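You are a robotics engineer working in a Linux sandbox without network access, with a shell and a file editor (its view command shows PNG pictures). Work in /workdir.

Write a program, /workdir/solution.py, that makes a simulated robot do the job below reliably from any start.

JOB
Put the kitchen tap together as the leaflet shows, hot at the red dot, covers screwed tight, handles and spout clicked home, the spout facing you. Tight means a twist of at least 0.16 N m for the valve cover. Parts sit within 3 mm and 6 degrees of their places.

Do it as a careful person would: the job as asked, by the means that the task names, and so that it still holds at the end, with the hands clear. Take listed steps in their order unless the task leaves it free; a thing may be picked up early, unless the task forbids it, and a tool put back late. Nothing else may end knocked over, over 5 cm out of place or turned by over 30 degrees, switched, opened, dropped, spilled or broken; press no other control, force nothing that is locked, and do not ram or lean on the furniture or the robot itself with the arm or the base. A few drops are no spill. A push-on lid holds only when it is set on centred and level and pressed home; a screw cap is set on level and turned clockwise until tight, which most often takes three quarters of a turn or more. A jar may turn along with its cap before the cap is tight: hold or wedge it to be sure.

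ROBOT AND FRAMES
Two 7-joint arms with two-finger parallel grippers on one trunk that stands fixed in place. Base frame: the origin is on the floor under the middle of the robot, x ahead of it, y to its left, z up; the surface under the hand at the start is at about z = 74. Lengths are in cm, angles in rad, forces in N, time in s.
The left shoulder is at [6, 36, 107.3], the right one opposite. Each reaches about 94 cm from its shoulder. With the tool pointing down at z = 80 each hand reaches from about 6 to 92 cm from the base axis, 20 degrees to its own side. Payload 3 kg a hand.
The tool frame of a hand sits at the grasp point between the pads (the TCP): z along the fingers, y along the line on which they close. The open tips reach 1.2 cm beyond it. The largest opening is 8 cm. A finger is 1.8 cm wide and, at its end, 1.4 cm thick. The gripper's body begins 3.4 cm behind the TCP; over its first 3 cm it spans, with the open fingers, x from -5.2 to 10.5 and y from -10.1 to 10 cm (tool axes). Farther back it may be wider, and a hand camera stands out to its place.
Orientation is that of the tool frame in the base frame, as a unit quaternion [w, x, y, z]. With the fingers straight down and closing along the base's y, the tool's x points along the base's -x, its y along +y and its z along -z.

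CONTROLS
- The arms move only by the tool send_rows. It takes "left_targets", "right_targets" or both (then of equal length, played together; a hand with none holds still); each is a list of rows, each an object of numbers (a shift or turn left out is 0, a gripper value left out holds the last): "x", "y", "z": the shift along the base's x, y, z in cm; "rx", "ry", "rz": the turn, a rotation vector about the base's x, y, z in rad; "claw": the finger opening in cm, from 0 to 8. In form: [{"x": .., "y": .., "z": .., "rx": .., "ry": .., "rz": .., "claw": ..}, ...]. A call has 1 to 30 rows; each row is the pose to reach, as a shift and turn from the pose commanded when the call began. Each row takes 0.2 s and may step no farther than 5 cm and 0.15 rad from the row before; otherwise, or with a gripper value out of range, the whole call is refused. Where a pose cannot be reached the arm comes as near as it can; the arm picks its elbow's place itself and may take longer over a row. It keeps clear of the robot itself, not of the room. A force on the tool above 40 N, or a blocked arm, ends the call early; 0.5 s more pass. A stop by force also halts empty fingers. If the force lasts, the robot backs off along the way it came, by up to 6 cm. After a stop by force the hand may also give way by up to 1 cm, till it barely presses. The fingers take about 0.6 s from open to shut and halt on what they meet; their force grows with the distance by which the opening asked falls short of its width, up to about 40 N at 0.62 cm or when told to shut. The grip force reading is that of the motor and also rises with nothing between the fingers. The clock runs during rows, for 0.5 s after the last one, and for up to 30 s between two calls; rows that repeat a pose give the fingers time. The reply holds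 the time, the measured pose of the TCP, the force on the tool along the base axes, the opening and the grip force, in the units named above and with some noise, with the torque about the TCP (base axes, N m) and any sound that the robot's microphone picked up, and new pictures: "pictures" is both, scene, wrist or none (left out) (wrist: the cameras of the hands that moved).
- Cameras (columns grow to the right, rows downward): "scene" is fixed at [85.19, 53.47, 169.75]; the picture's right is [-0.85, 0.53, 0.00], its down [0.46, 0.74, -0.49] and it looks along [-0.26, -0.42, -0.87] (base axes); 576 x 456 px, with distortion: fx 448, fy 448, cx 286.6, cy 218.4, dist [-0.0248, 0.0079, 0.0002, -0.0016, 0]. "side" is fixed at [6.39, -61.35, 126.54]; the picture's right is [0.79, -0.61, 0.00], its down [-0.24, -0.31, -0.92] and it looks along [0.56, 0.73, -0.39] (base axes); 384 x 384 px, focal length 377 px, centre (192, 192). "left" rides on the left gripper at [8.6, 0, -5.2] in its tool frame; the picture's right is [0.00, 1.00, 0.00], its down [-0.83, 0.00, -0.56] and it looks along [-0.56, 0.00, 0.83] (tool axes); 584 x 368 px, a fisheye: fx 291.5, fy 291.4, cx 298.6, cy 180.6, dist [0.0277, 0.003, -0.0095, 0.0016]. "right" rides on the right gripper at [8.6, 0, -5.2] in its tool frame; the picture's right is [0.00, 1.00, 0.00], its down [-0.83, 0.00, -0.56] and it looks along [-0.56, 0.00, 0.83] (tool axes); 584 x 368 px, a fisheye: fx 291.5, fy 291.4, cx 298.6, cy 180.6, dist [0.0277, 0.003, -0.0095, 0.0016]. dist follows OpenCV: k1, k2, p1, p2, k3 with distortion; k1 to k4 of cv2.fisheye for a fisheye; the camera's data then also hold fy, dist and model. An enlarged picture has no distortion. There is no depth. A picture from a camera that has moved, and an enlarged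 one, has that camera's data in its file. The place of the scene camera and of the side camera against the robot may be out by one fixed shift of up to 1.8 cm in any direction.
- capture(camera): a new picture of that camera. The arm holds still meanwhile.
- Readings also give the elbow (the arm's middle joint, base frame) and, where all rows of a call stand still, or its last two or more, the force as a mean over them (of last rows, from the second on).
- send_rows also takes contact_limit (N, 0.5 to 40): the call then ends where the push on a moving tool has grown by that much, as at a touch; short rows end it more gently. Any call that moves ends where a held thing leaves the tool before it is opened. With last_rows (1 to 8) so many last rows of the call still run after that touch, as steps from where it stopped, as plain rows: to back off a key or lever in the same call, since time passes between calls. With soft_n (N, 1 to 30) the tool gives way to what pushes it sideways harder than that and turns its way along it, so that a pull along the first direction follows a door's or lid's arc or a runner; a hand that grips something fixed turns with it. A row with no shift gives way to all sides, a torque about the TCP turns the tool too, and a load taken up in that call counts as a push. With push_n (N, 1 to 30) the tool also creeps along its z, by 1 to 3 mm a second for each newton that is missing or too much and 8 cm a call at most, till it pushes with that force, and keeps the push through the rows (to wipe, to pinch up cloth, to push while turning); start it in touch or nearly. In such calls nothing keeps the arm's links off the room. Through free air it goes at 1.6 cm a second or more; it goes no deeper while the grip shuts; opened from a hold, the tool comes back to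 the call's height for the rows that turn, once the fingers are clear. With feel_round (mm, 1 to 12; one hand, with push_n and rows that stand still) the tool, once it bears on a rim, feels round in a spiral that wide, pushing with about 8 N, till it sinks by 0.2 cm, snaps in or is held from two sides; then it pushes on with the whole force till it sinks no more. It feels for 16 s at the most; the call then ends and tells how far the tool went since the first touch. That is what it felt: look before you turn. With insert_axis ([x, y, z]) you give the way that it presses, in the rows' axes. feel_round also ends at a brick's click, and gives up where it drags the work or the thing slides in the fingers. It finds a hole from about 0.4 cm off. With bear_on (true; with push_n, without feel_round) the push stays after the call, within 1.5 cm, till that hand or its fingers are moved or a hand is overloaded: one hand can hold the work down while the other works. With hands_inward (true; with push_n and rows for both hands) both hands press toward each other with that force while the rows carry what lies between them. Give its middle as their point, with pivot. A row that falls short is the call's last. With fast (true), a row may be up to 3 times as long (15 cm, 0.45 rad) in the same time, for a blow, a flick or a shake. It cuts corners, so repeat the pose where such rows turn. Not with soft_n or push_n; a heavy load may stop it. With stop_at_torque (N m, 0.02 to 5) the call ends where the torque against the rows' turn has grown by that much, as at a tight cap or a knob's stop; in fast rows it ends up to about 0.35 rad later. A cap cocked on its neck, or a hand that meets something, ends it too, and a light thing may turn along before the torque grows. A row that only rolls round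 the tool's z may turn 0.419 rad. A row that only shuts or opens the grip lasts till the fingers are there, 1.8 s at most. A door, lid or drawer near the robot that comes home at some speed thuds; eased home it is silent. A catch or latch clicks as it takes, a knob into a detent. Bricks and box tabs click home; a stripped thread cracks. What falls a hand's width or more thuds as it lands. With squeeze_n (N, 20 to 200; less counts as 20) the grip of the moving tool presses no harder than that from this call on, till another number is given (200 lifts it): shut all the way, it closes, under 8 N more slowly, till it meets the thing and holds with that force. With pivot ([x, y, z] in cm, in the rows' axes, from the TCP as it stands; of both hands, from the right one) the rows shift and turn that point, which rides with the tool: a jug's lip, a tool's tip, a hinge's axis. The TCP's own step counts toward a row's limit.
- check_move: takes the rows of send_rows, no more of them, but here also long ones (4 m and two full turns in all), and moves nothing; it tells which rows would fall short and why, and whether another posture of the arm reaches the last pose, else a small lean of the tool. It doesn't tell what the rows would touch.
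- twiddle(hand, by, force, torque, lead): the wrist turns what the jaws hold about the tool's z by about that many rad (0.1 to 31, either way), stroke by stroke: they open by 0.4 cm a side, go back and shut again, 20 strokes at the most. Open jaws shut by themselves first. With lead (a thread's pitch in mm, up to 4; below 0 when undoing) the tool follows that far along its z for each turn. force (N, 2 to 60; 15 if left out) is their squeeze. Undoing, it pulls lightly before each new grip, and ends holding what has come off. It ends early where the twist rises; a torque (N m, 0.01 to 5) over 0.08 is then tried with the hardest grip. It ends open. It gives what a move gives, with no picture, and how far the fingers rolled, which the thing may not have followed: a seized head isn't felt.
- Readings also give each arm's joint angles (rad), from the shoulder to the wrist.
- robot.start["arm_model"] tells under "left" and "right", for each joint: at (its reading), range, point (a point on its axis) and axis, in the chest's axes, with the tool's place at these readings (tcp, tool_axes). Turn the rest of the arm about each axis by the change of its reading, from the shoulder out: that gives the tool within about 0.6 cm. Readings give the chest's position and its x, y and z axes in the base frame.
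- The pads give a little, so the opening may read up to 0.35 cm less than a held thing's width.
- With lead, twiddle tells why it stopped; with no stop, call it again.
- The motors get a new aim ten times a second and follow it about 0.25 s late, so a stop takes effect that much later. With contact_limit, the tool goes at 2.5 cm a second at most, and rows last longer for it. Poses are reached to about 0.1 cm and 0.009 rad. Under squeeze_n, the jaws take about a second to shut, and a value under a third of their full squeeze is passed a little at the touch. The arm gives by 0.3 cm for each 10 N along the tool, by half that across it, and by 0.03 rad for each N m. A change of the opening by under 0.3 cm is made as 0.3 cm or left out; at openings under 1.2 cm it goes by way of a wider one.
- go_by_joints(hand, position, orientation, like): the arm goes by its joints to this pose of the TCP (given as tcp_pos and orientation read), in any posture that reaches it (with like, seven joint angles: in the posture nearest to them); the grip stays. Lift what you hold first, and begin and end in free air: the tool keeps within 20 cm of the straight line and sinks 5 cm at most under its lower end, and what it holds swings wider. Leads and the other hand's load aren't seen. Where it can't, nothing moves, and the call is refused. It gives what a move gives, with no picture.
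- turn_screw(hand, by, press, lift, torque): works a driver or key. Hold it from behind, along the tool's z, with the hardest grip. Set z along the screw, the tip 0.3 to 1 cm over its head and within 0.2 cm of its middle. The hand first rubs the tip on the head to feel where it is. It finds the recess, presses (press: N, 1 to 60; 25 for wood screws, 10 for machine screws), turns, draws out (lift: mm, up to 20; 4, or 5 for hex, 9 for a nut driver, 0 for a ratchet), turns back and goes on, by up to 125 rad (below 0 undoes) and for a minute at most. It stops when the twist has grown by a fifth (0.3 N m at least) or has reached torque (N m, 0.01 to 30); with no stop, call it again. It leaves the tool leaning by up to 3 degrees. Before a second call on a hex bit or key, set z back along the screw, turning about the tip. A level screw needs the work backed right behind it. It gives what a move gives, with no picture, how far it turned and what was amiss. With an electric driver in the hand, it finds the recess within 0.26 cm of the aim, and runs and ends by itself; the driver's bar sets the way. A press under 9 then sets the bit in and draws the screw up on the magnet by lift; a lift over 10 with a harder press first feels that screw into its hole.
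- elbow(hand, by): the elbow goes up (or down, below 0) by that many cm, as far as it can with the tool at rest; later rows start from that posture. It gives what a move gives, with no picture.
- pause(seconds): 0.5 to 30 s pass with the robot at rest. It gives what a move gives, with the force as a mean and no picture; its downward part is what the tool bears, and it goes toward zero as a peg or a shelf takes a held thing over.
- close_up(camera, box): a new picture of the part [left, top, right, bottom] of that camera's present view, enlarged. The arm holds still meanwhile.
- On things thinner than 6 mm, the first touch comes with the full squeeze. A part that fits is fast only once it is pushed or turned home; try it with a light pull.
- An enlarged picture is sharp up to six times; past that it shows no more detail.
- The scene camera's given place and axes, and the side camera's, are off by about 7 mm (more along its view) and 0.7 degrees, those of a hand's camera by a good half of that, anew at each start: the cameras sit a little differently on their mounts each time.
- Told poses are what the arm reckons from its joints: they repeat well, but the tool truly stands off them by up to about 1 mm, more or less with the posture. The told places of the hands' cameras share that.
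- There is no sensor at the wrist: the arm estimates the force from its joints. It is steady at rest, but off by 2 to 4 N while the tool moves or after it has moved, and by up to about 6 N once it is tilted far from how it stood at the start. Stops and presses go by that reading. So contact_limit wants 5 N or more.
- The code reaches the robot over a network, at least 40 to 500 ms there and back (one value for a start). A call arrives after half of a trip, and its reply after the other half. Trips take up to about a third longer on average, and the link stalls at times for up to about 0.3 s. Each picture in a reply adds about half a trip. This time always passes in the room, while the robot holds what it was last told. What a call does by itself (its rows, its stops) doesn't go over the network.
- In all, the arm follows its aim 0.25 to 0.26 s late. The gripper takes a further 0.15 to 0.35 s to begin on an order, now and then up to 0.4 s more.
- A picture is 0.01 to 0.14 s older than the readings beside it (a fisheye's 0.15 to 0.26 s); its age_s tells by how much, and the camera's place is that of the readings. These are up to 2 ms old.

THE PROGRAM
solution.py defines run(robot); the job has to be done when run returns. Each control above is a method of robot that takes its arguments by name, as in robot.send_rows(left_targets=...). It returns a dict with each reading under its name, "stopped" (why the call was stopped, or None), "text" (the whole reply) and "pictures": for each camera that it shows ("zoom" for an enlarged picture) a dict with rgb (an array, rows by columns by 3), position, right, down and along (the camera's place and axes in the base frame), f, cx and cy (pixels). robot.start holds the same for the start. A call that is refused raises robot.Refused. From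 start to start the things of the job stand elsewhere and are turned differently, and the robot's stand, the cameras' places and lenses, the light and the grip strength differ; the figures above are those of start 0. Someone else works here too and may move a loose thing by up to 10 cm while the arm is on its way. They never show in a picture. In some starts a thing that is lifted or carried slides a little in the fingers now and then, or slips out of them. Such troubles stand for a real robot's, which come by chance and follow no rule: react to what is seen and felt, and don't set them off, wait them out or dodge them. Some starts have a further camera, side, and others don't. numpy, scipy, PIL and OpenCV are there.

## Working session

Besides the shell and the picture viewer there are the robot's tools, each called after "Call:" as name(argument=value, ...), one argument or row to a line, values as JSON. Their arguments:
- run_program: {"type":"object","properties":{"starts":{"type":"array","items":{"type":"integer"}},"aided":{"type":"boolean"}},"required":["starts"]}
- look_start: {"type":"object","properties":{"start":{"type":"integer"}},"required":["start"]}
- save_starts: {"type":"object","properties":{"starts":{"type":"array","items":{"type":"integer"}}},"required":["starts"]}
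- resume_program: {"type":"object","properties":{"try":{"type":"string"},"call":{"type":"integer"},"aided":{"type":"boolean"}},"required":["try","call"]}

Start 0 reads:
time_s: 0.0
left_tcp_pos: [51.87, 23.4, 113.14]
left_orientation: [0.0, 0.0, 1.0, 0.0]
left_ft_force: [0.0, 0.0, 0.0]
left_torque: [0.0, 0.0, 0.0]
left_opening: 8.0
left_grasp_force: 0.1
left_joint angles: [0.108, -0.258, 0.147, 2.194, 0.04, 1.204, 0.236]
left_elbow: [5.7, 34.81, 139.9]
right_tcp_pos: [56.89, -16.99, 111.61]
right_orientation: [0.0, 0.0, 1.0, 0.0]
right_ft_force: [0.0, 0.0, 0.0]
right_torque: [0.0, 0.0, 0.0]
right_opening: 8.0
right_grasp_force: 0.1
right_joint angles: [0.274, -0.044, 0.082, 2.004, 0.003, 1.182, 0.354]
right_elbow: [12.39, -33.49, 139.19]
chest position: [0.01, -0.0, 107.32]
chest axes: [[1.0, 0.0, 0.0], [0.0, 1.0, 0.0], [0.0, 0.0, 1.0]]
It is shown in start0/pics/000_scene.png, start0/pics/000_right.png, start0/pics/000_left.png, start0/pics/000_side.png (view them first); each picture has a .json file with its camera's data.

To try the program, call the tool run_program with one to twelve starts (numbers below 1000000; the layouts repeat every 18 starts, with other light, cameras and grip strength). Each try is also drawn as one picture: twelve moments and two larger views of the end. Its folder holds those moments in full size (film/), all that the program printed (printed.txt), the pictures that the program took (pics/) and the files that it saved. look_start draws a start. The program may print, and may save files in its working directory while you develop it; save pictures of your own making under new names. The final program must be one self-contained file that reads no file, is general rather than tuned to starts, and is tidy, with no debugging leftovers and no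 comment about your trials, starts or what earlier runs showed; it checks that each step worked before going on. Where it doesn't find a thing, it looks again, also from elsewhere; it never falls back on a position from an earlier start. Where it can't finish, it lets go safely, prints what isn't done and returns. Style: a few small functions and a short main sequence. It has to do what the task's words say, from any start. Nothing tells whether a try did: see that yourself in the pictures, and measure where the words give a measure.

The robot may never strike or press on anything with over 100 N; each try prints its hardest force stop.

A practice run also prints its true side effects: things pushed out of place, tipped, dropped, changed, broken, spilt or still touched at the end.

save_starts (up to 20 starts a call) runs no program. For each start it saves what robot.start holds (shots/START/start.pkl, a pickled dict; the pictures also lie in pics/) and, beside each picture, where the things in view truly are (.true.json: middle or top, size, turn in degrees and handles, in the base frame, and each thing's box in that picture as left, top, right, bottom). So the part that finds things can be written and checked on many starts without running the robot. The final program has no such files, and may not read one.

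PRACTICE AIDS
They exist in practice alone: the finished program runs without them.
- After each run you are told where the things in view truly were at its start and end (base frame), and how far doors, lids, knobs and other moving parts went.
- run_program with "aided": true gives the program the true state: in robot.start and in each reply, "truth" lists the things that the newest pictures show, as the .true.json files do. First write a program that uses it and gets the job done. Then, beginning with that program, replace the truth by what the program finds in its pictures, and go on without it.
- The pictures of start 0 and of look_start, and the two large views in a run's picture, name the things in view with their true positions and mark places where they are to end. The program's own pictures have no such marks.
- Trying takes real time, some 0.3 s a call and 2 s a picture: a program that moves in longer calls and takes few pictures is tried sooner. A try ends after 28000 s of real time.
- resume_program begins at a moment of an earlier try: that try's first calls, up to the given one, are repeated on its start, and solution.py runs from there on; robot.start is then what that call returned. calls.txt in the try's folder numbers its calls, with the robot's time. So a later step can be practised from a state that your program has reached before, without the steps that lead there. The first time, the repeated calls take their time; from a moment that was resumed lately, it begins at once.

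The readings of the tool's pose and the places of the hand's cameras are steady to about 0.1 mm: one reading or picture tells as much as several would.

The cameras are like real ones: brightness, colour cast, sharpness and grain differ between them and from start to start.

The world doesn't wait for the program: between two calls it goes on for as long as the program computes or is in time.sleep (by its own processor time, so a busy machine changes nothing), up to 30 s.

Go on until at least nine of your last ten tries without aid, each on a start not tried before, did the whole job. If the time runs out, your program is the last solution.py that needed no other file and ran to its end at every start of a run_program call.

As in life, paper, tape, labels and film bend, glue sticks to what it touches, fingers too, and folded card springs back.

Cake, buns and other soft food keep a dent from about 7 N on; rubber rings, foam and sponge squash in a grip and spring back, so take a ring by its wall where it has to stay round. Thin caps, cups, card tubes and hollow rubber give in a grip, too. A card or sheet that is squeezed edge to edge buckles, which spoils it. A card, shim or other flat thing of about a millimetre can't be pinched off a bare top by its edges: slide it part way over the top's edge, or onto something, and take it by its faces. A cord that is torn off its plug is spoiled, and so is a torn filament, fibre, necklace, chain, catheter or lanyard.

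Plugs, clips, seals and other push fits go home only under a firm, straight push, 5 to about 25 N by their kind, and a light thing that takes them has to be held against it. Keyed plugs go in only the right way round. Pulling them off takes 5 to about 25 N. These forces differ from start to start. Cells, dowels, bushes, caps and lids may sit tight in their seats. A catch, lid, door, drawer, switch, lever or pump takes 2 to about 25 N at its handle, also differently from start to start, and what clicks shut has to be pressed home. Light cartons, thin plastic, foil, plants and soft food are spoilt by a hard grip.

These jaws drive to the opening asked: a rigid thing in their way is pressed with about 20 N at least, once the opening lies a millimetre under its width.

```bash
cd /workdir; ls -laR . | head -60; for f in start0/pics/*.json; do echo $f; cat $f; echo; done; nproc; python3 -V
```

```text
.:
total 16
drwxr-xr-x  4 agent agent 4096 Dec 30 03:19 .
drwxr-xr-x 22 root  root  4096 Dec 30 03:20 ..
drwxr-xr-x  2 agent agent 4096 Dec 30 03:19 pics
drwxr-xr-x  3 agent agent 4096 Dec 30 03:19 start0

./pics:
total 8
drwxr-xr-x 2 agent agent 4096 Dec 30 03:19 .
drwxr-xr-x 4 agent agent 4096 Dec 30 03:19 ..

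./start0:
total 12
drwxr-xr-x 3 agent agent 4096 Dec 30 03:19 .
drwxr-xr-x 4 agent agent 4096 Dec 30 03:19 ..
drwxr-xr-x 2 agent agent 4096 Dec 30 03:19 pics

./start0/pics:
total 1220
drwxr-xr-x 2 agent agent   4096 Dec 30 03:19 .
drwxr-xr-x 3 agent agent   4096 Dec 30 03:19 ..
-rw-r--r-- 1 agent agent    267 Jan  1  1970 000_left.json
-rw-r--r-- 1 agent agent 270489 Jan  1  1970 000_left.png
-rw-r--r-- 1 agent agent    269 Jan  1  1970 000_right.json
-rw-r--r-- 1 agent agent 323310 Jan  1  1970 000_right.png
-rw-r--r-- 1 agent agent    275 Jan  1  1970 000_scene.json
-rw-r--r-- 1 agent agent 368429 Jan  1  1970 000_scene.png
-rw-r--r-- 1 agent agent    196 Jan  1  1970 000_side.json
-rw-r--r-- 1 agent agent 254347 Jan  1  1970 000_side.png
start0/pics/000_left.json
{"position": [43.29, 23.4, 118.35], "right": [0.0001, 1.0, 0.0009], "down": [0.8271, -0.0005, 0.5621], "along": [0.5621, 0.0008, -0.8271], "f": 291.5, "cx": 298.6, "cy": 180.6, "fy": 291.4, "dist": [0.0277, 0.003, -0.0095, 0.0016], "model": "fisheye", "age_s": 0.215}
start0/pics/000_right.json
{"position": [48.28, -16.99, 116.79], "right": [-0.0003, 1.0, 0.0002], "down": [0.8273, 0.0002, 0.5618], "along": [0.5618, 0.0003, -0.8273], "f": 291.5, "cx": 298.6, "cy": 180.6, "fy": 291.4, "dist": [0.0277, 0.003, -0.0095, 0.0016], "model": "fisheye", "age_s": 0.194}
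start0/pics/000_scene.json
{"position": [85.19, 53.47, 169.75], "right": [-0.8468, 0.5319, 0.0], "down": [0.4626, 0.7365, -0.4935], "along": [-0.2625, -0.4179, -0.8698], "f": 448.0, "cx": 286.6, "cy": 218.4, "fy": 448.0, "dist": [-0.0248, 0.0079, 0.0002, -0.0016, 0], "model": "radial", "age_s": 0.069}
start0/pics/000_side.json
{"position": [6.39, -61.35, 126.54], "right": [0.7911, -0.6117, 0.0], "down": [-0.2401, -0.3105, -0.9198], "along": [0.5626, 0.7276, -0.3925], "f": 376.6, "cx": 192.0, "cy": 192.0, "age_s": 0.072}
2
Python 3.13.15
```

View /workdir/start0/pics/000_scene.png

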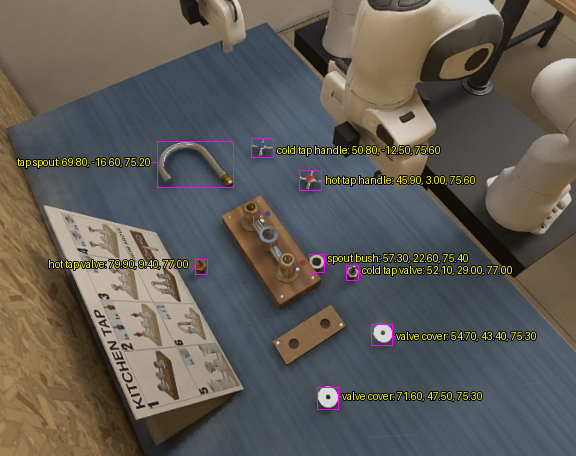

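View /workdir/start0/pics/000_right.png

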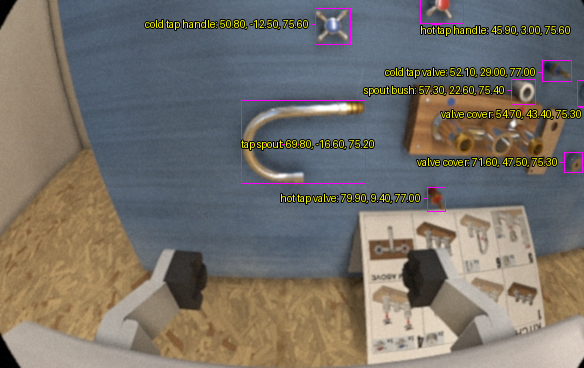

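View /workdir/start0/pics/000_left.png

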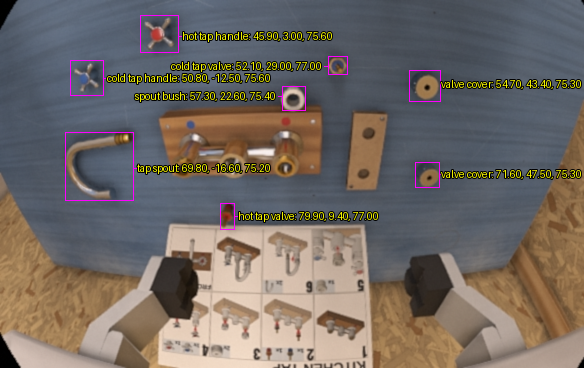

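View /workdir/start0/pics/000_side.png

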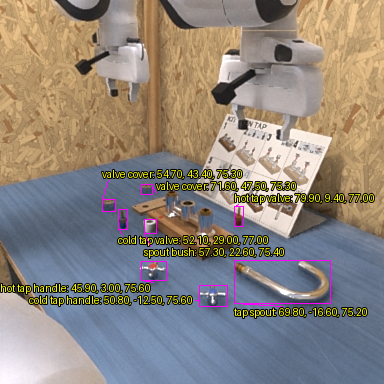

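Call:
save_starts(
  starts=[0,1,2,3,4,5,6,7,8,9,10,11,12,13,14,15,16,17],
)

```text
shots/0: start.pkl, pics/000_scene.true.json, pics/000_right.true.json, pics/000_left.true.json, pics/000_side.true.json
shots/1: start.pkl, pics/000_scene.true.json, pics/000_right.true.json, pics/000_left.true.json, pics/000_side.true.json
shots/2: start.pkl, pics/000_scene.true.json, pics/000_right.true.json, pics/000_left.true.json, pics/000_side.true.json
shots/3: start.pkl, pics/000_scene.true.json, pics/000_right.true.json, pics/000_left.true.json, pics/000_side.true.json
shots/4: start.pkl, pics/000_scene.true.json, pics/000_right.true.json, pics/000_left.true.json, pics/000_side.true.json
shots/5: start.pkl, pics/000_scene.true.json, pics/000_right.true.json, pics/000_left.true.json, pics/000_side.true.json
shots/6: start.pkl, pics/000_scene.true.json, pics/000_right.true.json, pics/000_left.true.json, pics/000_side.true.json
shots/7: start.pkl, pics/000_scene.true.json, pics/000_right.true.json, pics/000_left.true.json, pics/000_side.true.json
shots/8: start.pkl, pics/000_scene.true.json, pics/000_right.true.json, pics/000_left.true.json, pics/000_side.true.json
shots/9: start.pkl, pics/000_scene.true.json, pics/000_right.true.json, pics/000_left.true.json, pics/000_side.true.json
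shots/10: start.pkl, pics/000_scene.true.json, pics/000_right.true.json, pics/000_left.true.json, pics/000_side.true.json
shots/11: start.pkl, pics/000_scene.true.json, pics/000_right.true.json, pics/000_left.true.json, pics/000_side.true.json
shots/12: start.pkl, pics/000_scene.true.json, pics/000_right.true.json, pics/000_left.true.json, pics/000_side.true.json
shots/13: start.pkl, pics/000_scene.true.json, pics/000_right.true.json, pics/000_left.true.json, pics/000_side.true.json
shots/14: start.pkl, pics/000_scene.true.json, pics/000_right.true.json, pics/000_left.true.json, pics/000_side.true.json
shots/15: start.pkl, pics/000_scene.true.json, pics/000_right.true.json, pics/000_left.true.json, pics/000_side.true.json
shots/16: start.pkl, pics/000_scene.true.json, pics/000_right.true.json, pics/000_left.true.json, pics/000_side.true.json
shots/17: start.pkl, pics/000_scene.true.json, pics/000_right.true.json, pics/000_left.true.json, pics/000_side.true.json
```

```bash
cd /workdir; ls -R shots | head -40; cat shots/0/pics/*scene*.true.json; python3 -c "
import pickle
d=pickle.load(open('shots/0/start.pkl','rb'))
for k,v in d.items():
    if k=='pictures':
        for c,p in v.items(): print(c,{a:(b.shape if a=='rgb' else b) for a,b in p.items()})
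    else: print(k,v)
"
```

```text
shots:
0
1
10
11
12
13
14
15
16
17
2
3
4
5
6
7
8
9

shots/0:
pics
start.pkl

shots/0/pics:
000_left.json
000_left.png
000_left.true.json
000_right.json
000_right.png
000_right.true.json
000_scene.json
000_scene.png
000_scene.true.json
000_side.json
000_side.png
000_side.true.json

shots/1:
pics
{"time_s": 0.0, "things": [{"name": "hot tap valve", "centre": [79.9, 9.4, 77.0], "size": [2.6, 2.3, 6.1], "yaw": 50.0, "tilt": 0, "foot_top_z": [74.0, 80.1], "box": [195, 259, 207, 274]}, {"name": "cold tap valve", "centre": [52.1, 29.0, 77.0], "size": [2.6, 2.3, 6.1], "yaw": -117.0, "tilt": 0, "foot_top_z": [74.0, 80.1], "box": [346, 265, 358, 280]}, {"name": "spout bush", "centre": [57.3, 22.6, 75.4], "size": [3.4, 3.4, 2.9], "yaw": -11.0, "tilt": 0, "foot_top_z": [74.0, 76.9], "box": [309, 254, 324, 272]}, {"name": "valve cover", "centre": [71.6, 47.5, 75.3], "size": [3.8, 3.8, 2.6], "yaw": -61.0, "tilt": 0, "foot_top_z": [74.0, 76.6], "box": [317, 387, 338, 409]}, {"name": "hot tap handle", "centre": [45.9, 3.0, 75.6], "size": [5.8, 5.8, 3.2], "yaw": 135.0, "tilt": 0, "foot_top_z": [74.0, 77.2], "box": [299, 170, 321, 190]}, {"name": "valve cover", "centre": [54.7, 43.4, 75.3], "size": [3.8, 3.8, 2.6], "yaw": -149.0, "tilt": 0, "foot_top_z": [74.0, 76.6], "box": [371, 324, 392, 345]}, {"name": "cold tap handle", "centre": [50.8, -12.5, 75.6], "size": [5.8, 5.8, 3.2], "yaw": -40.0, "tilt": 0, "foot_top_z": [74.0, 77.2], "box": [251, 138, 273, 157]}, {"name": "tap spout", "centre": [69.8, -16.6, 75.2], "size": [2.5, 14.5, 20.1], "yaw": -122.0, "tilt": 91, "foot_top_z": [73.8, 76.6], "box": [157, 141, 233, 187]}]}stopped None
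text time_s: 0.0
left_tcp_pos: [51.87, 23.4, 113.14]
left_orientation: [0.0, 0.0, 1.0, 0.0]
left_ft_force: [0.0, 0.0, 0.0]
left_torque: [0.0, 0.0, 0.0]
left_opening: 8.0
left_grasp_force: 0.1
left_joint angles: [0.108, -0.258, 0.147, 2.194, 0.04, 1.204, 0.236]
left_elbow: [5.7, 34.81, 139.9]
right_tcp_pos: [56.89, -16.99, 111.61]
right_orientation: [0.0, 0.0, 1.0, 0.0]
right_ft_force: [0.0, 0.0, 0.0]
right_torque: [0.0, 0.0, 0.0]
right_opening: 8.0
right_grasp_force: 0.1
right_joint angles: [0.274, -0.044, 0.082, 2.004, 0.003, 1.182, 0.354]
right_elbow: [12.39, -33.49, 139.19]
chest position: [0.01, -0.0, 107.32]
chest axes: [[1.0, 0.0, 0.0], [0.0, 1.0, 0.0], [0.0, 0.0, 1.0]]
time_s 0.0
left_tcp_pos [51.87, 23.4, 113.14]
left_orientation [0.0, 0.0, 1.0, 0.0]
left_ft_force [0.0, 0.0, 0.0]
left_torque [0.0, 0.0, 0.0]
left_opening 8.0
left_grasp_force 0.1
left_joint angles [0.108, -0.258, 0.147, 2.194, 0.04, 1.204, 0.236]
left_elbow [5.7, 34.81, 139.9]
right_tcp_pos [56.89, -16.99, 111.61]
right_orientation [0.0, 0.0, 1.0, 0.0]
right_ft_force [0.0, 0.0, 0.0]
right_torque [0.0, 0.0, 0.0]
right_opening 8.0
right_grasp_force 0.1
right_joint angles [0.274, -0.044, 0.082, 2.004, 0.003, 1.182, 0.354]
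right_elbow [12.39, -33.49, 139.19]
chest position [0.01, -0.0, 107.32]
chest axes [[1.0, 0.0, 0.0], [0.0, 1.0, 0.0], [0.0, 0.0, 1.0]]
scene {'position': array([ 85.19,  53.47, 169.75]), 'right': array([-0.8468,  0.5319,  0.    ]), 'down': array([ 0.4626,  0.7365, -0.4935]), 'along': array([-0.2625, -0.4179, -0.8698]), 'f': 448.0, 'cx': 286.6, 'cy': 218.4, 'fy': 448.0, 'dist': array([-0.0248,  0.0079,  0.0002, -0.0016,  0.    ]), 'model': 'radial', 'age_s': 0.069, 'rgb': (456, 576, 3)}
right {'position': array([ 48.28, -16.99, 116.79]), 'right': array([-3.e-04,  1.e+00,  2.e-04]), 'down': array([8.273e-01, 2.000e-04, 5.618e-01]), 'along': array([ 5.618e-01,  3.000e-04, -8.273e-01]), 'f': 291.5, 'cx': 298.6, 'cy': 180.6, 'fy': 291.4, 'dist': array([ 0.0277,  0.003 , -0.0095,  0.0016]), 'model': 'fisheye', 'age_s': 0.194, 'rgb': (368, 584, 3)}
left {'position': array([ 43.29,  23.4 , 118.35]), 'right': array([1.e-04, 1.e+00, 9.e-04]), 'down': array([ 8.271e-01, -5.000e-04,  5.621e-01]), 'along': array([ 5.621e-01,  8.000e-04, -8.271e-01]), 'f': 291.5, 'cx': 298.6, 'cy': 180.6, 'fy': 291.4, 'dist': array([ 0.0277,  0.003 , -0.0095,  0.0016]), 'model': 'fisheye', 'age_s': 0.215, 'rgb': (368, 584, 3)}
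side {'position': array([  6.39, -61.35, 126.54]), 'right': array([ 0.7911, -0.6117,  0.    ]), 'down': array([-0.2401, -0.3105, -0.9198]), 'along': array([ 0.5626,  0.7276, -0.3925]), 'f': 376.6, 'cx': 192.0, 'cy': 192.0, 'age_s': 0.072, 'rgb': (384, 384, 3)}
arm_model {'left': {'at': [0.10891, -0.25883, 0.14626, 2.1944, 0.03962, 1.20393, 0.23597], 'range': [[-2.86234, 2.86234], [-1.72788, 1.72788], [-2.86234, 2.86234], [0.10472, 3.03687], [-2.86234, 2.86234], [-0.57596, 3.12414], [-3.64774, 2.07694]], 'point': [[6.0, 36.0, 0.0], [6.0, 36.0, 0.0], [-2.04, 36.88, 30.55], [5.68, 34.83, 32.64], [43.32, 25.44, 26.54], [43.32, 25.44, 26.54], [51.87, 23.38, 15.84]], 'axis': [[0.0, 0.0, -1.0], [0.1087, 0.9941, 0.0], [0.2544, -0.0278, -0.9667], [0.2475, 0.9682, 0.0373], [-0.9075, 0.2182, 0.3591], [0.2339, 0.9723, 0.0003], [0.0003, -0.0003, 1.0]], 'slides': [False, False, False, False, False, False, False], 'tcp': [51.87, 23.39, 5.84], 'tool_axes': [[-1.0, 0.0002, 0.0003], [0.0002, 1.0, 0.0003], [-0.0003, 0.0003, -1.0]]}, 'right': {'at': [0.27419, -0.04363, 0.08186, 2.00311, 0.00384, 1.18211, 0.3543], 'range': [[-2.86234, 2.86234], [-1.72788, 1.72788], [-2.86234, 2.86234], [0.10472, 3.03687], [-2.86234, 2.86234], [-0.57596, 3.12414], [-3.64774, 2.07694]], 'point': [[6.0, -36.0, 0.0], [6.0, -36.0, 0.0], [4.67, -36.37, 31.57], [12.4, -33.5, 31.93], [48.65, -20.05, 25.0], [48.65, -20.05, 25.0], [56.9, -17.0, 14.3]], 'axis': [[0.0, 0.0, 1.0], [-0.2707, 0.9627, 0.0], [-0.042, -0.0118, 0.9991], [-0.3484, 0.9373, -0.0036], [0.8678, 0.3211, -0.3792], [-0.3471, 0.9378, 0.0], [-0.0002, -0.0001, -1.0]], 'slides': [False, False, False, False, False, False, False], 'tcp': [56.89, -17.0, 4.3], 'tool_axes': [[-1.0, -0.0002, 0.0002], [-0.0002, 1.0, -0.0001], [-0.0002, -0.0001, -1.0]]}}
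```

```bash
cd /workdir; mkdir -p dev; cat > dev/mont.py <<'E'
import sys,cv2,numpy as np
def mont(files,cols,out,scale=1.0):
    ims=[cv2.imread(f) if isinstance(f,str) else f for f in files]
    ims=[cv2.resize(i,None,fx=scale,fy=scale,interpolation=cv2.INTER_AREA if scale<1 else cv2.INTER_CUBIC) for i in ims]
    h=max(i.shape[0] for i in ims);w=max(i.shape[1] for i in ims)
    rows=(len(ims)+cols-1)//cols
    o=np.zeros((rows*h,cols*w,3),np.uint8)
    for k,i in enumerate(ims):
        o[k//cols*h:k//cols*h+i.shape[0],k%cols*w:k%cols*w+i.shape[1]]=i
    cv2.imwrite(out,o)
if __name__=='__main__':
    mont(sys.argv[4:],int(sys.argv[2]),sys.argv[1],float(sys.argv[3]))
E
python3 dev/mont.py dev/a.png 3 1 shots/{0,1,2,3,4,5,6,7,8}/pics/000_scene.png; python3 dev/mont.py dev/b.png 3 1 shots/{9,10,11,12,13,14,15,16,17}/pics/000_scene.png; ls shots/*/pics/*side.png | wc -l
cat > solution.py <<'E'
import numpy as np
def run(robot):
    r=robot.close_up(camera="left",box=[150,215,380,368]); print(r['text'])
    print({k:(v.shape if k=='rgb' else v) for k,v in r['pictures']['zoom'].items()})
    robot.close_up(camera="side",box=[195,105,345,255])
    robot.close_up(camera="scene",box=[40,200,250,420])
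    robot.close_up(camera="scene",box=[210,185,370,370])
    robot.close_up(camera="left",box=[150,80,400,200])
    robot.close_up(camera="side",box=[95,170,255,290])
    print(robot.start.get('truth'))
    print(dir(robot))
E
```

```text
18
```

View /workdir/dev/a.png

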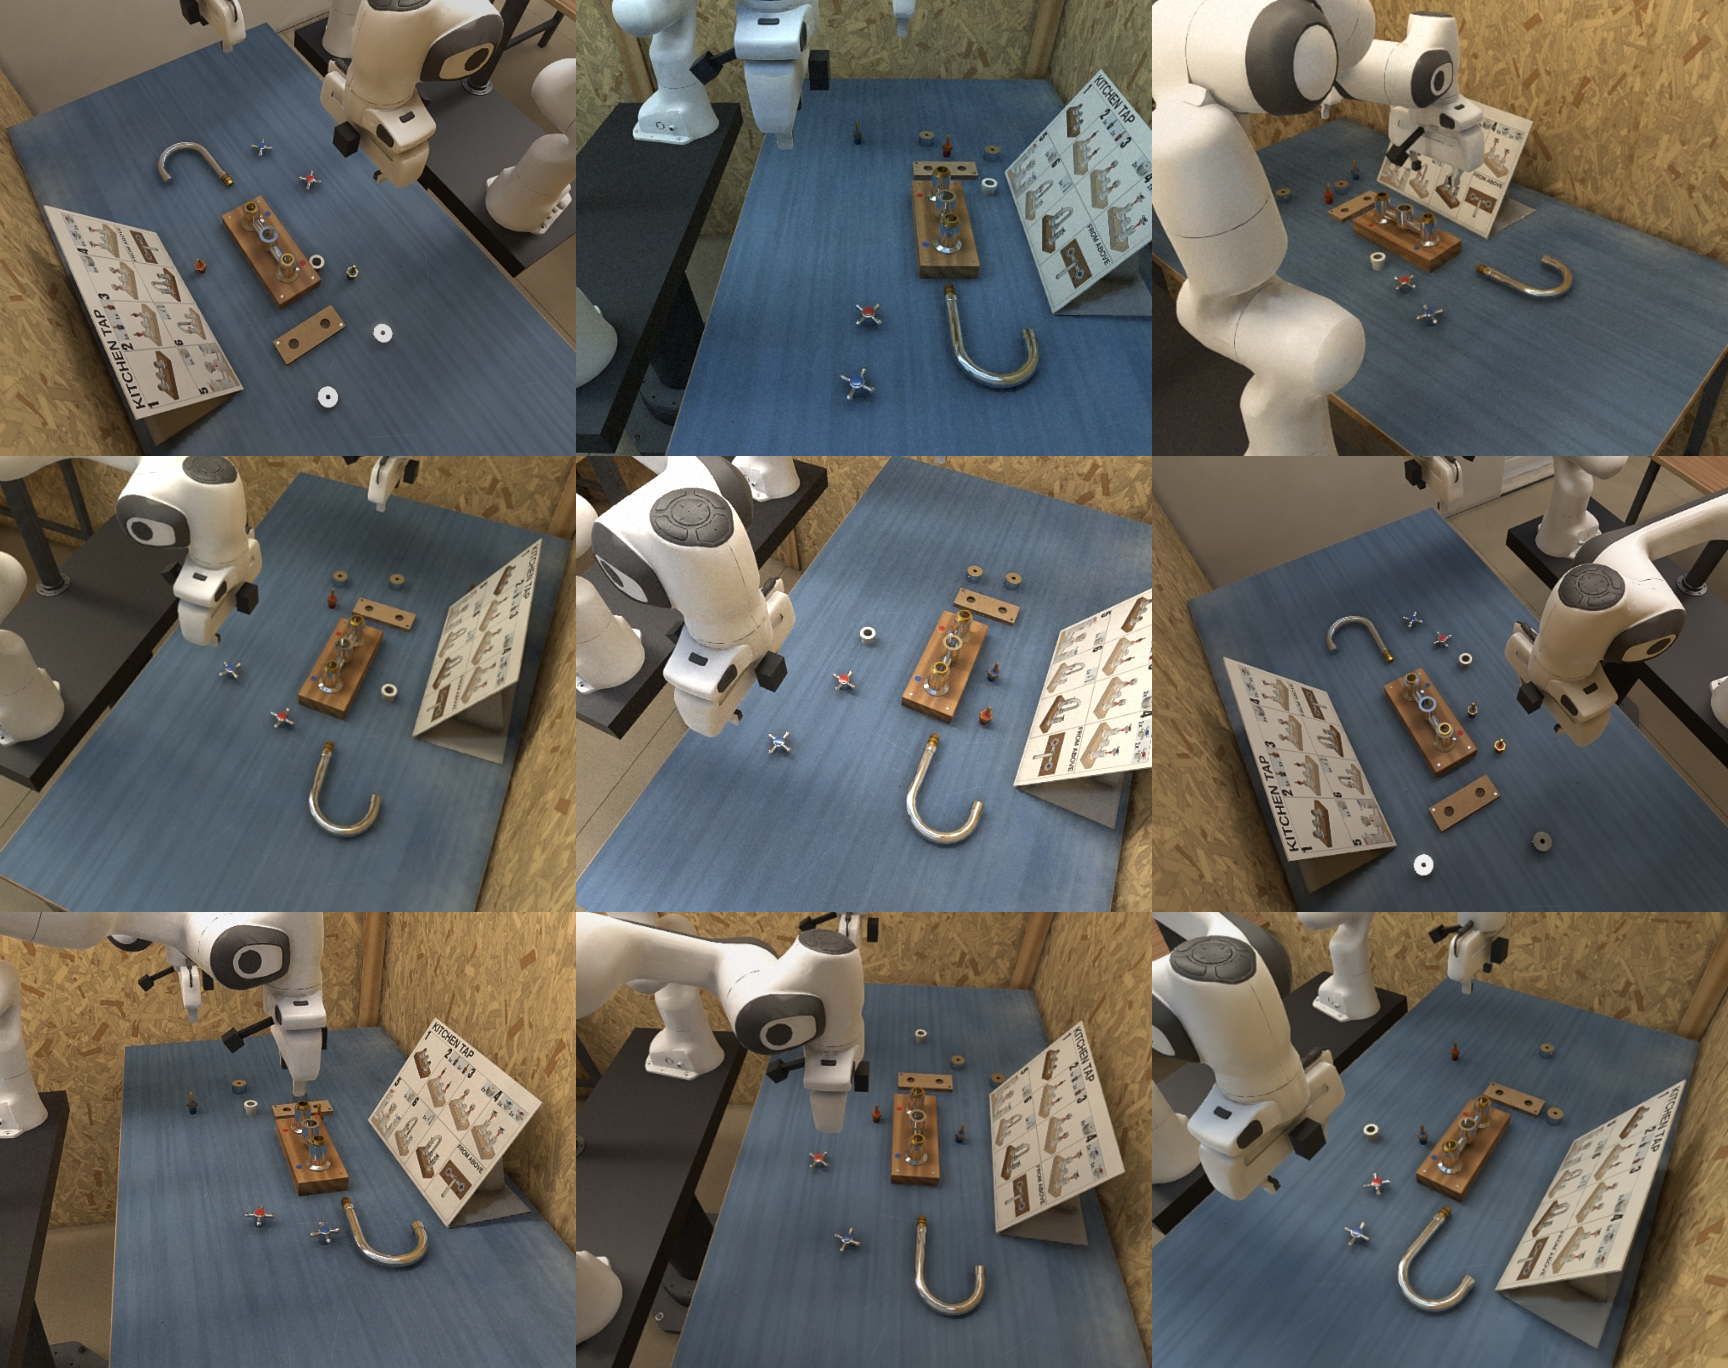

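View /workdir/dev/b.png

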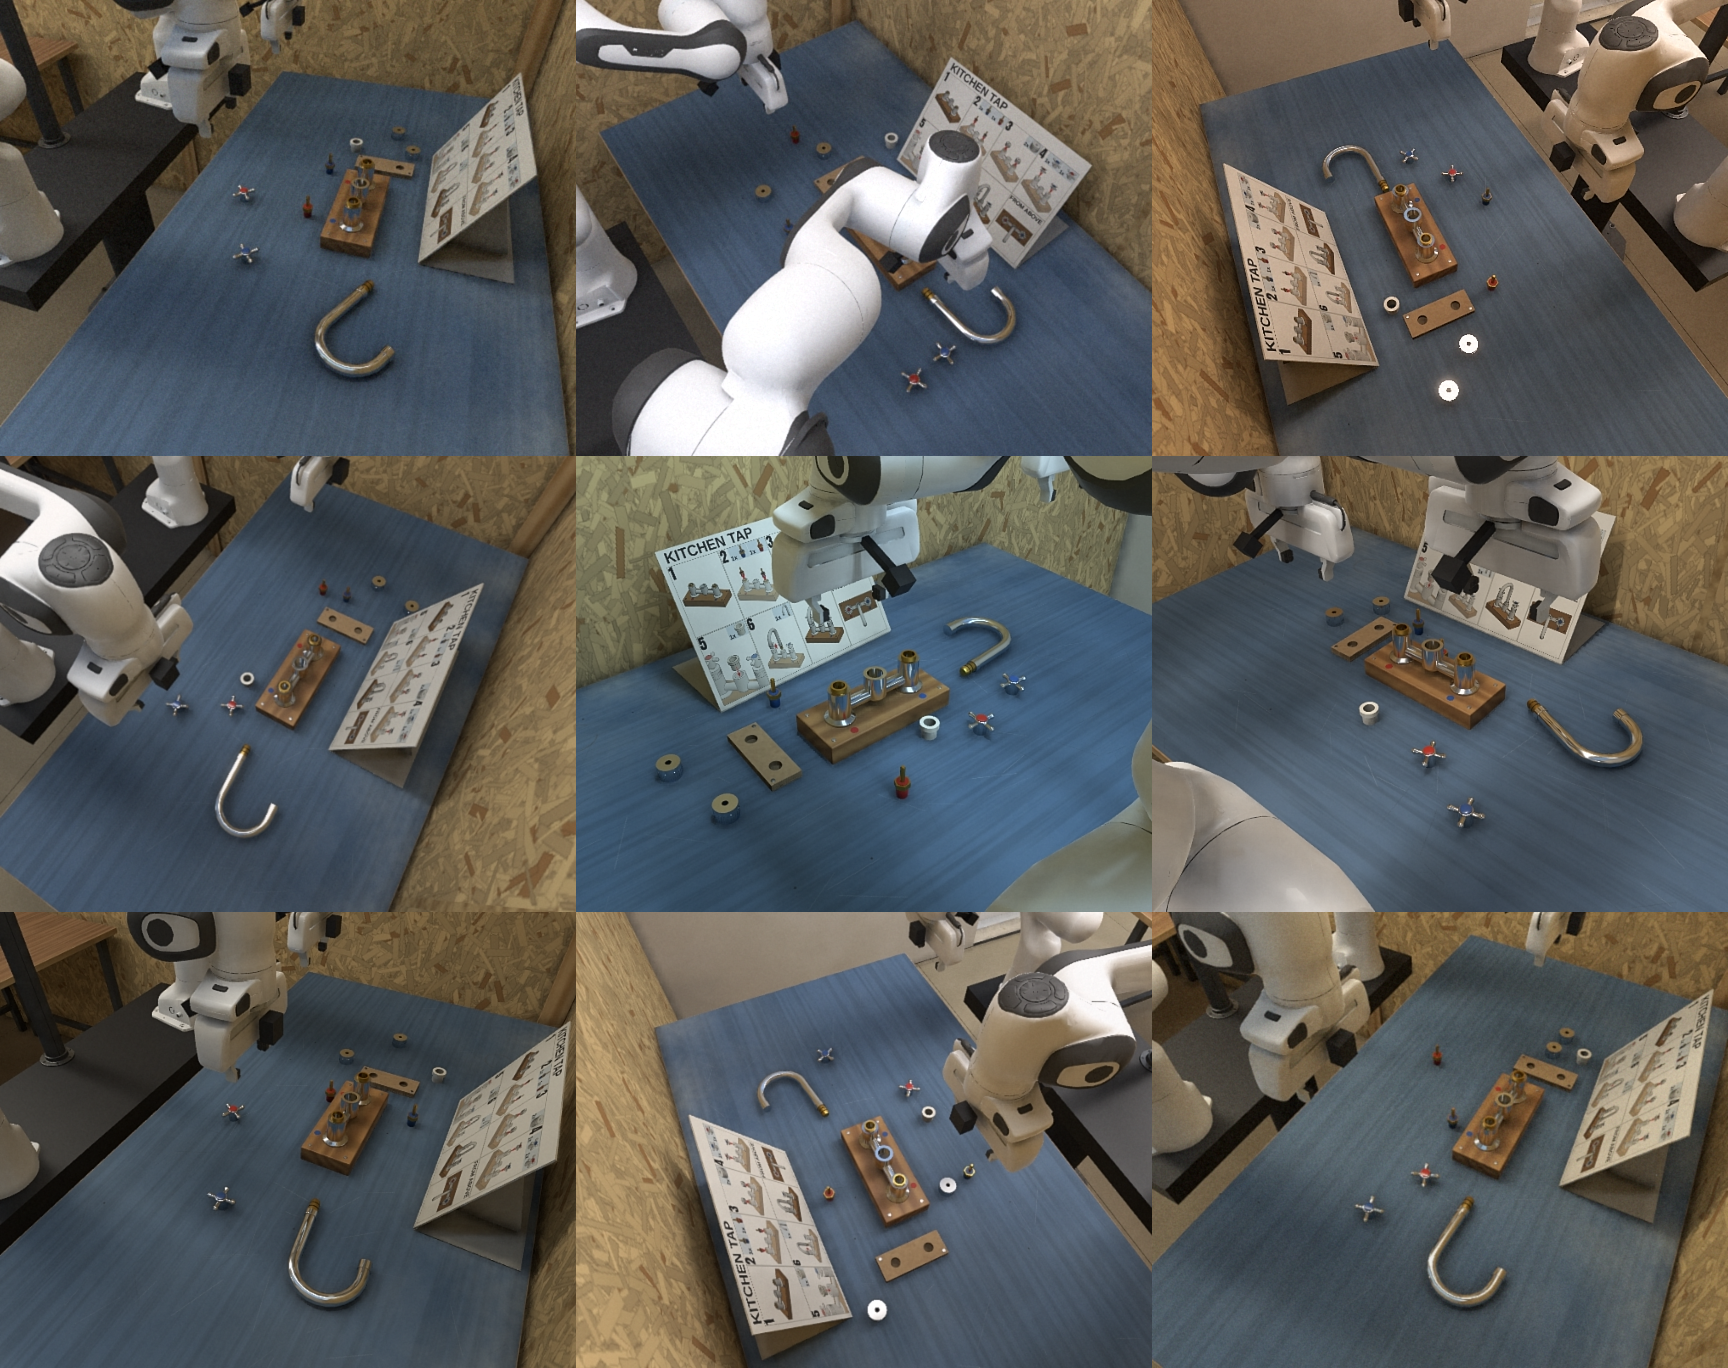

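Call:
run_program(
  starts=[0],
  aided=true,
)

```text
start 0: the program ran to its end; ended at 1 s after 6 calls; force stops 0; side effects: none; picture: runs/002_start0/film.png
truly, at the start (base frame, cm): hot tap valve middle [79.9, 9.4, 77.0], turned 50.0 degrees; cold tap valve middle [52.1, 29.0, 77.0], turned -117.0 degrees; spout bush middle [57.3, 22.6, 75.4], turned -11.0 degrees; valve cover middle [71.6, 47.5, 75.3], turned -61.0 degrees; hot tap handle middle [45.9, 3.0, 75.6], turned 135.0 degrees; valve cover middle [54.7, 43.4, 75.3], turned -149.0 degrees; cold tap handle middle [50.8, -12.5, 75.6], turned -40.0 degrees; tap spout middle [69.8, -16.6, 75.2], turned -122.0 degrees
truly, at the end (base frame, cm): hot tap valve middle [79.9, 9.4, 77.0], turned 50.0 degrees; cold tap valve middle [52.1, 29.0, 77.0], turned -117.0 degrees; spout bush middle [57.3, 22.6, 75.4], turned -11.0 degrees; valve cover middle [71.6, 47.5, 75.3], turned -61.0 degrees; hot tap handle middle [45.9, 3.0, 75.6], turned 135.0 degrees; valve cover middle [54.7, 43.4, 75.3], turned -149.0 degrees; cold tap handle middle [50.8, -12.5, 75.6], turned -40.0 degrees; tap spout middle [69.8, -16.6, 75.2], turned -122.0 degrees
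2.05 times; it has an f, cx and cy of its own
{'position': array([ 43.29,  23.4 , 118.35]), 'right': array([-0.    ,  1.    ,  0.0012]), 'down': array([ 8.273e-01, -6.000e-04,  5.618e-01]), 'along': array([ 0.5618,  0.001 , -0.8273]), 'f': 596.9, 'cx': 386.8, 'cy': 12.2, 'age_s': 0.205, 'rgb': (584, 584, 3)}
[{'name': 'hot tap valve', 'centre': [79.9, 9.4, 77.0], 'size': [2.6, 2.3, 6.1], 'yaw': 50.0, 'tilt': 0, 'foot_top_z': [74.0, 80.1]}, {'name': 'cold tap valve', 'centre': [52.1, 29.0, 77.0], 'size': [2.6, 2.3, 6.1], 'yaw': -117.0, 'tilt': 0, 'foot_top_z': [74.0, 80.1]}, {'name': 'spout bush', 'centre': [57.3, 22.6, 75.4], 'size': [3.4, 3.4, 2.9], 'yaw': -11.0, 'tilt': 0, 'foot_top_z': [74.0, 76.9]}, {'name': 'valve cover', 'centre': [71.6, 47.5, 75.3], 'size': [3.8, 3.8, 2.6], 'yaw': -61.0, 'tilt': 0, 'foot_top_z': [74.0, 76.6]}, {'name': 'hot tap handle', 'centre': [45.9, 3.0, 75.6], 'size': [5.8, 5.8, 3.2], 'yaw': 135.0, 'tilt': 0, 'foot_top_z': [74.0, 77.2]}, {'name': 'valve cover', 'centre': [54.7, 43.4, 75.3], 'size': [3.8, 3.8, 2.6], 'yaw': -149.0, 'tilt': 0, 'foot_top_z': [74.0, 76.6]}, {'name': 'cold tap handle', 'centre': [50.8, -12.5, 75.6], 'size': [5.8, 5.8, 3.2], 'yaw': -40.0, 'tilt': 0, 'foot_top_z': [74.0, 77.2]}, {'name': 'tap spout', 'centre': [69.8, -16.6, 75.2], 'size': [2.5, 14.5, 20.1], 'yaw': -122.0, 'tilt': 91, 'foot_top_z': [73.8, 76.6]}]
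['Refused', '__class__', '__delattr__', '__dict__', '__dir__', '__doc__', '__eq__', '__firstlineno__', '__format__', '__ge__', '__getattr__', '__getattribute__', '__getstate__', '__gt__', '__hash__', '__init__', '__init_subclass__', '__le__', '__lt__', '__module__', '__ne__', '__new__', '__reduce__', '__reduce_ex__', '__repr__', '__setattr__', '__sizeof__', '__static_attributes__', '__str__', '__subclasshook__', '__weakref__', '_answer', '_n', 'start']
```

```bash
cd /workdir; ls -R runs/002_start0; cat runs/002_start0/calls.txt; cat runs/002_start0/printed.txt | head -30; python3 dev/mont.py dev/a.png 3 1 runs/002_start0/pics/00[1-6]*.png
```

```text
runs/002_start0:
calls.txt
film
film.png
pics
printed.txt
solution.py

runs/002_start0/film:
00_0s.png
01_0s.png
02_0s.png
03_0s.png
04_0s.png
05_0s.png
06_1s.png
07_1s.png
08_1s.png
09_1s.png
10_1s.png
11_1s.png

runs/002_start0/pics:
000_left.json
000_left.png
000_right.json
000_right.png
000_scene.json
000_scene.png
000_side.json
000_side.png
001_zoom.json
001_zoom.png
002_zoom.json
002_zoom.png
003_zoom.json
003_zoom.png
004_zoom.json
004_zoom.png
005_zoom.json
005_zoom.png
006_zoom.json
006_zoom.png
1 0.1 s close_up
2 0.3 s close_up
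3 0.4 s close_up
4 0.6 s close_up
5 0.8 s close_up
6 0.9 s close_up
2.05 times; it has an f, cx and cy of its own
{'position': array([ 43.29,  23.4 , 118.35]), 'right': array([-0.    ,  1.    ,  0.0012]), 'down': array([ 8.273e-01, -6.000e-04,  5.618e-01]), 'along': array([ 0.5618,  0.001 , -0.8273]), 'f': 596.9, 'cx': 386.8, 'cy': 12.2, 'age_s': 0.205, 'rgb': (584, 584, 3)}
[{'name': 'hot tap valve', 'centre': [79.9, 9.4, 77.0], 'size': [2.6, 2.3, 6.1], 'yaw': 50.0, 'tilt': 0, 'foot_top_z': [74.0, 80.1]}, {'name': 'cold tap valve', 'centre': [52.1, 29.0, 77.0], 'size': [2.6, 2.3, 6.1], 'yaw': -117.0, 'tilt': 0, 'foot_top_z': [74.0, 80.1]}, {'name': 'spout bush', 'centre': [57.3, 22.6, 75.4], 'size': [3.4, 3.4, 2.9], 'yaw': -11.0, 'tilt': 0, 'foot_top_z': [74.0, 76.9]}, {'name': 'valve cover', 'centre': [71.6, 47.5, 75.3], 'size': [3.8, 3.8, 2.6], 'yaw': -61.0, 'tilt': 0, 'foot_top_z': [74.0, 76.6]}, {'name': 'hot tap handle', 'centre': [45.9, 3.0, 75.6], 'size': [5.8, 5.8, 3.2], 'yaw': 135.0, 'tilt': 0, 'foot_top_z': [74.0, 77.2]}, {'name': 'valve cover', 'centre': [54.7, 43.4, 75.3], 'size': [3.8, 3.8, 2.6], 'yaw': -149.0, 'tilt': 0, 'foot_top_z': [74.0, 76.6]}, {'name': 'cold tap handle', 'centre': [50.8, -12.5, 75.6], 'size': [5.8, 5.8, 3.2], 'yaw': -40.0, 'tilt': 0, 'foot_top_z': [74.0, 77.2]}, {'name': 'tap spout', 'centre': [69.8, -16.6, 75.2], 'size': [2.5, 14.5, 20.1], 'yaw': -122.0, 'tilt': 91, 'foot_top_z': [73.8, 76.6]}]
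['Refused', '__class__', '__delattr__', '__dict__', '__dir__', '__doc__', '__eq__', '__firstlineno__', '__format__', '__ge__', '__getattr__', '__getattribute__', '__getstate__', '__gt__', '__hash__', '__init__', '__init_subclass__', '__le__', '__lt__', '__module__', '__ne__', '__new__', '__reduce__', '__reduce_ex__', '__repr__', '__setattr__', '__sizeof__', '__static_attributes__', '__str__', '__subclasshook__', '__weakref__', '_answer', '_n', 'start']
```

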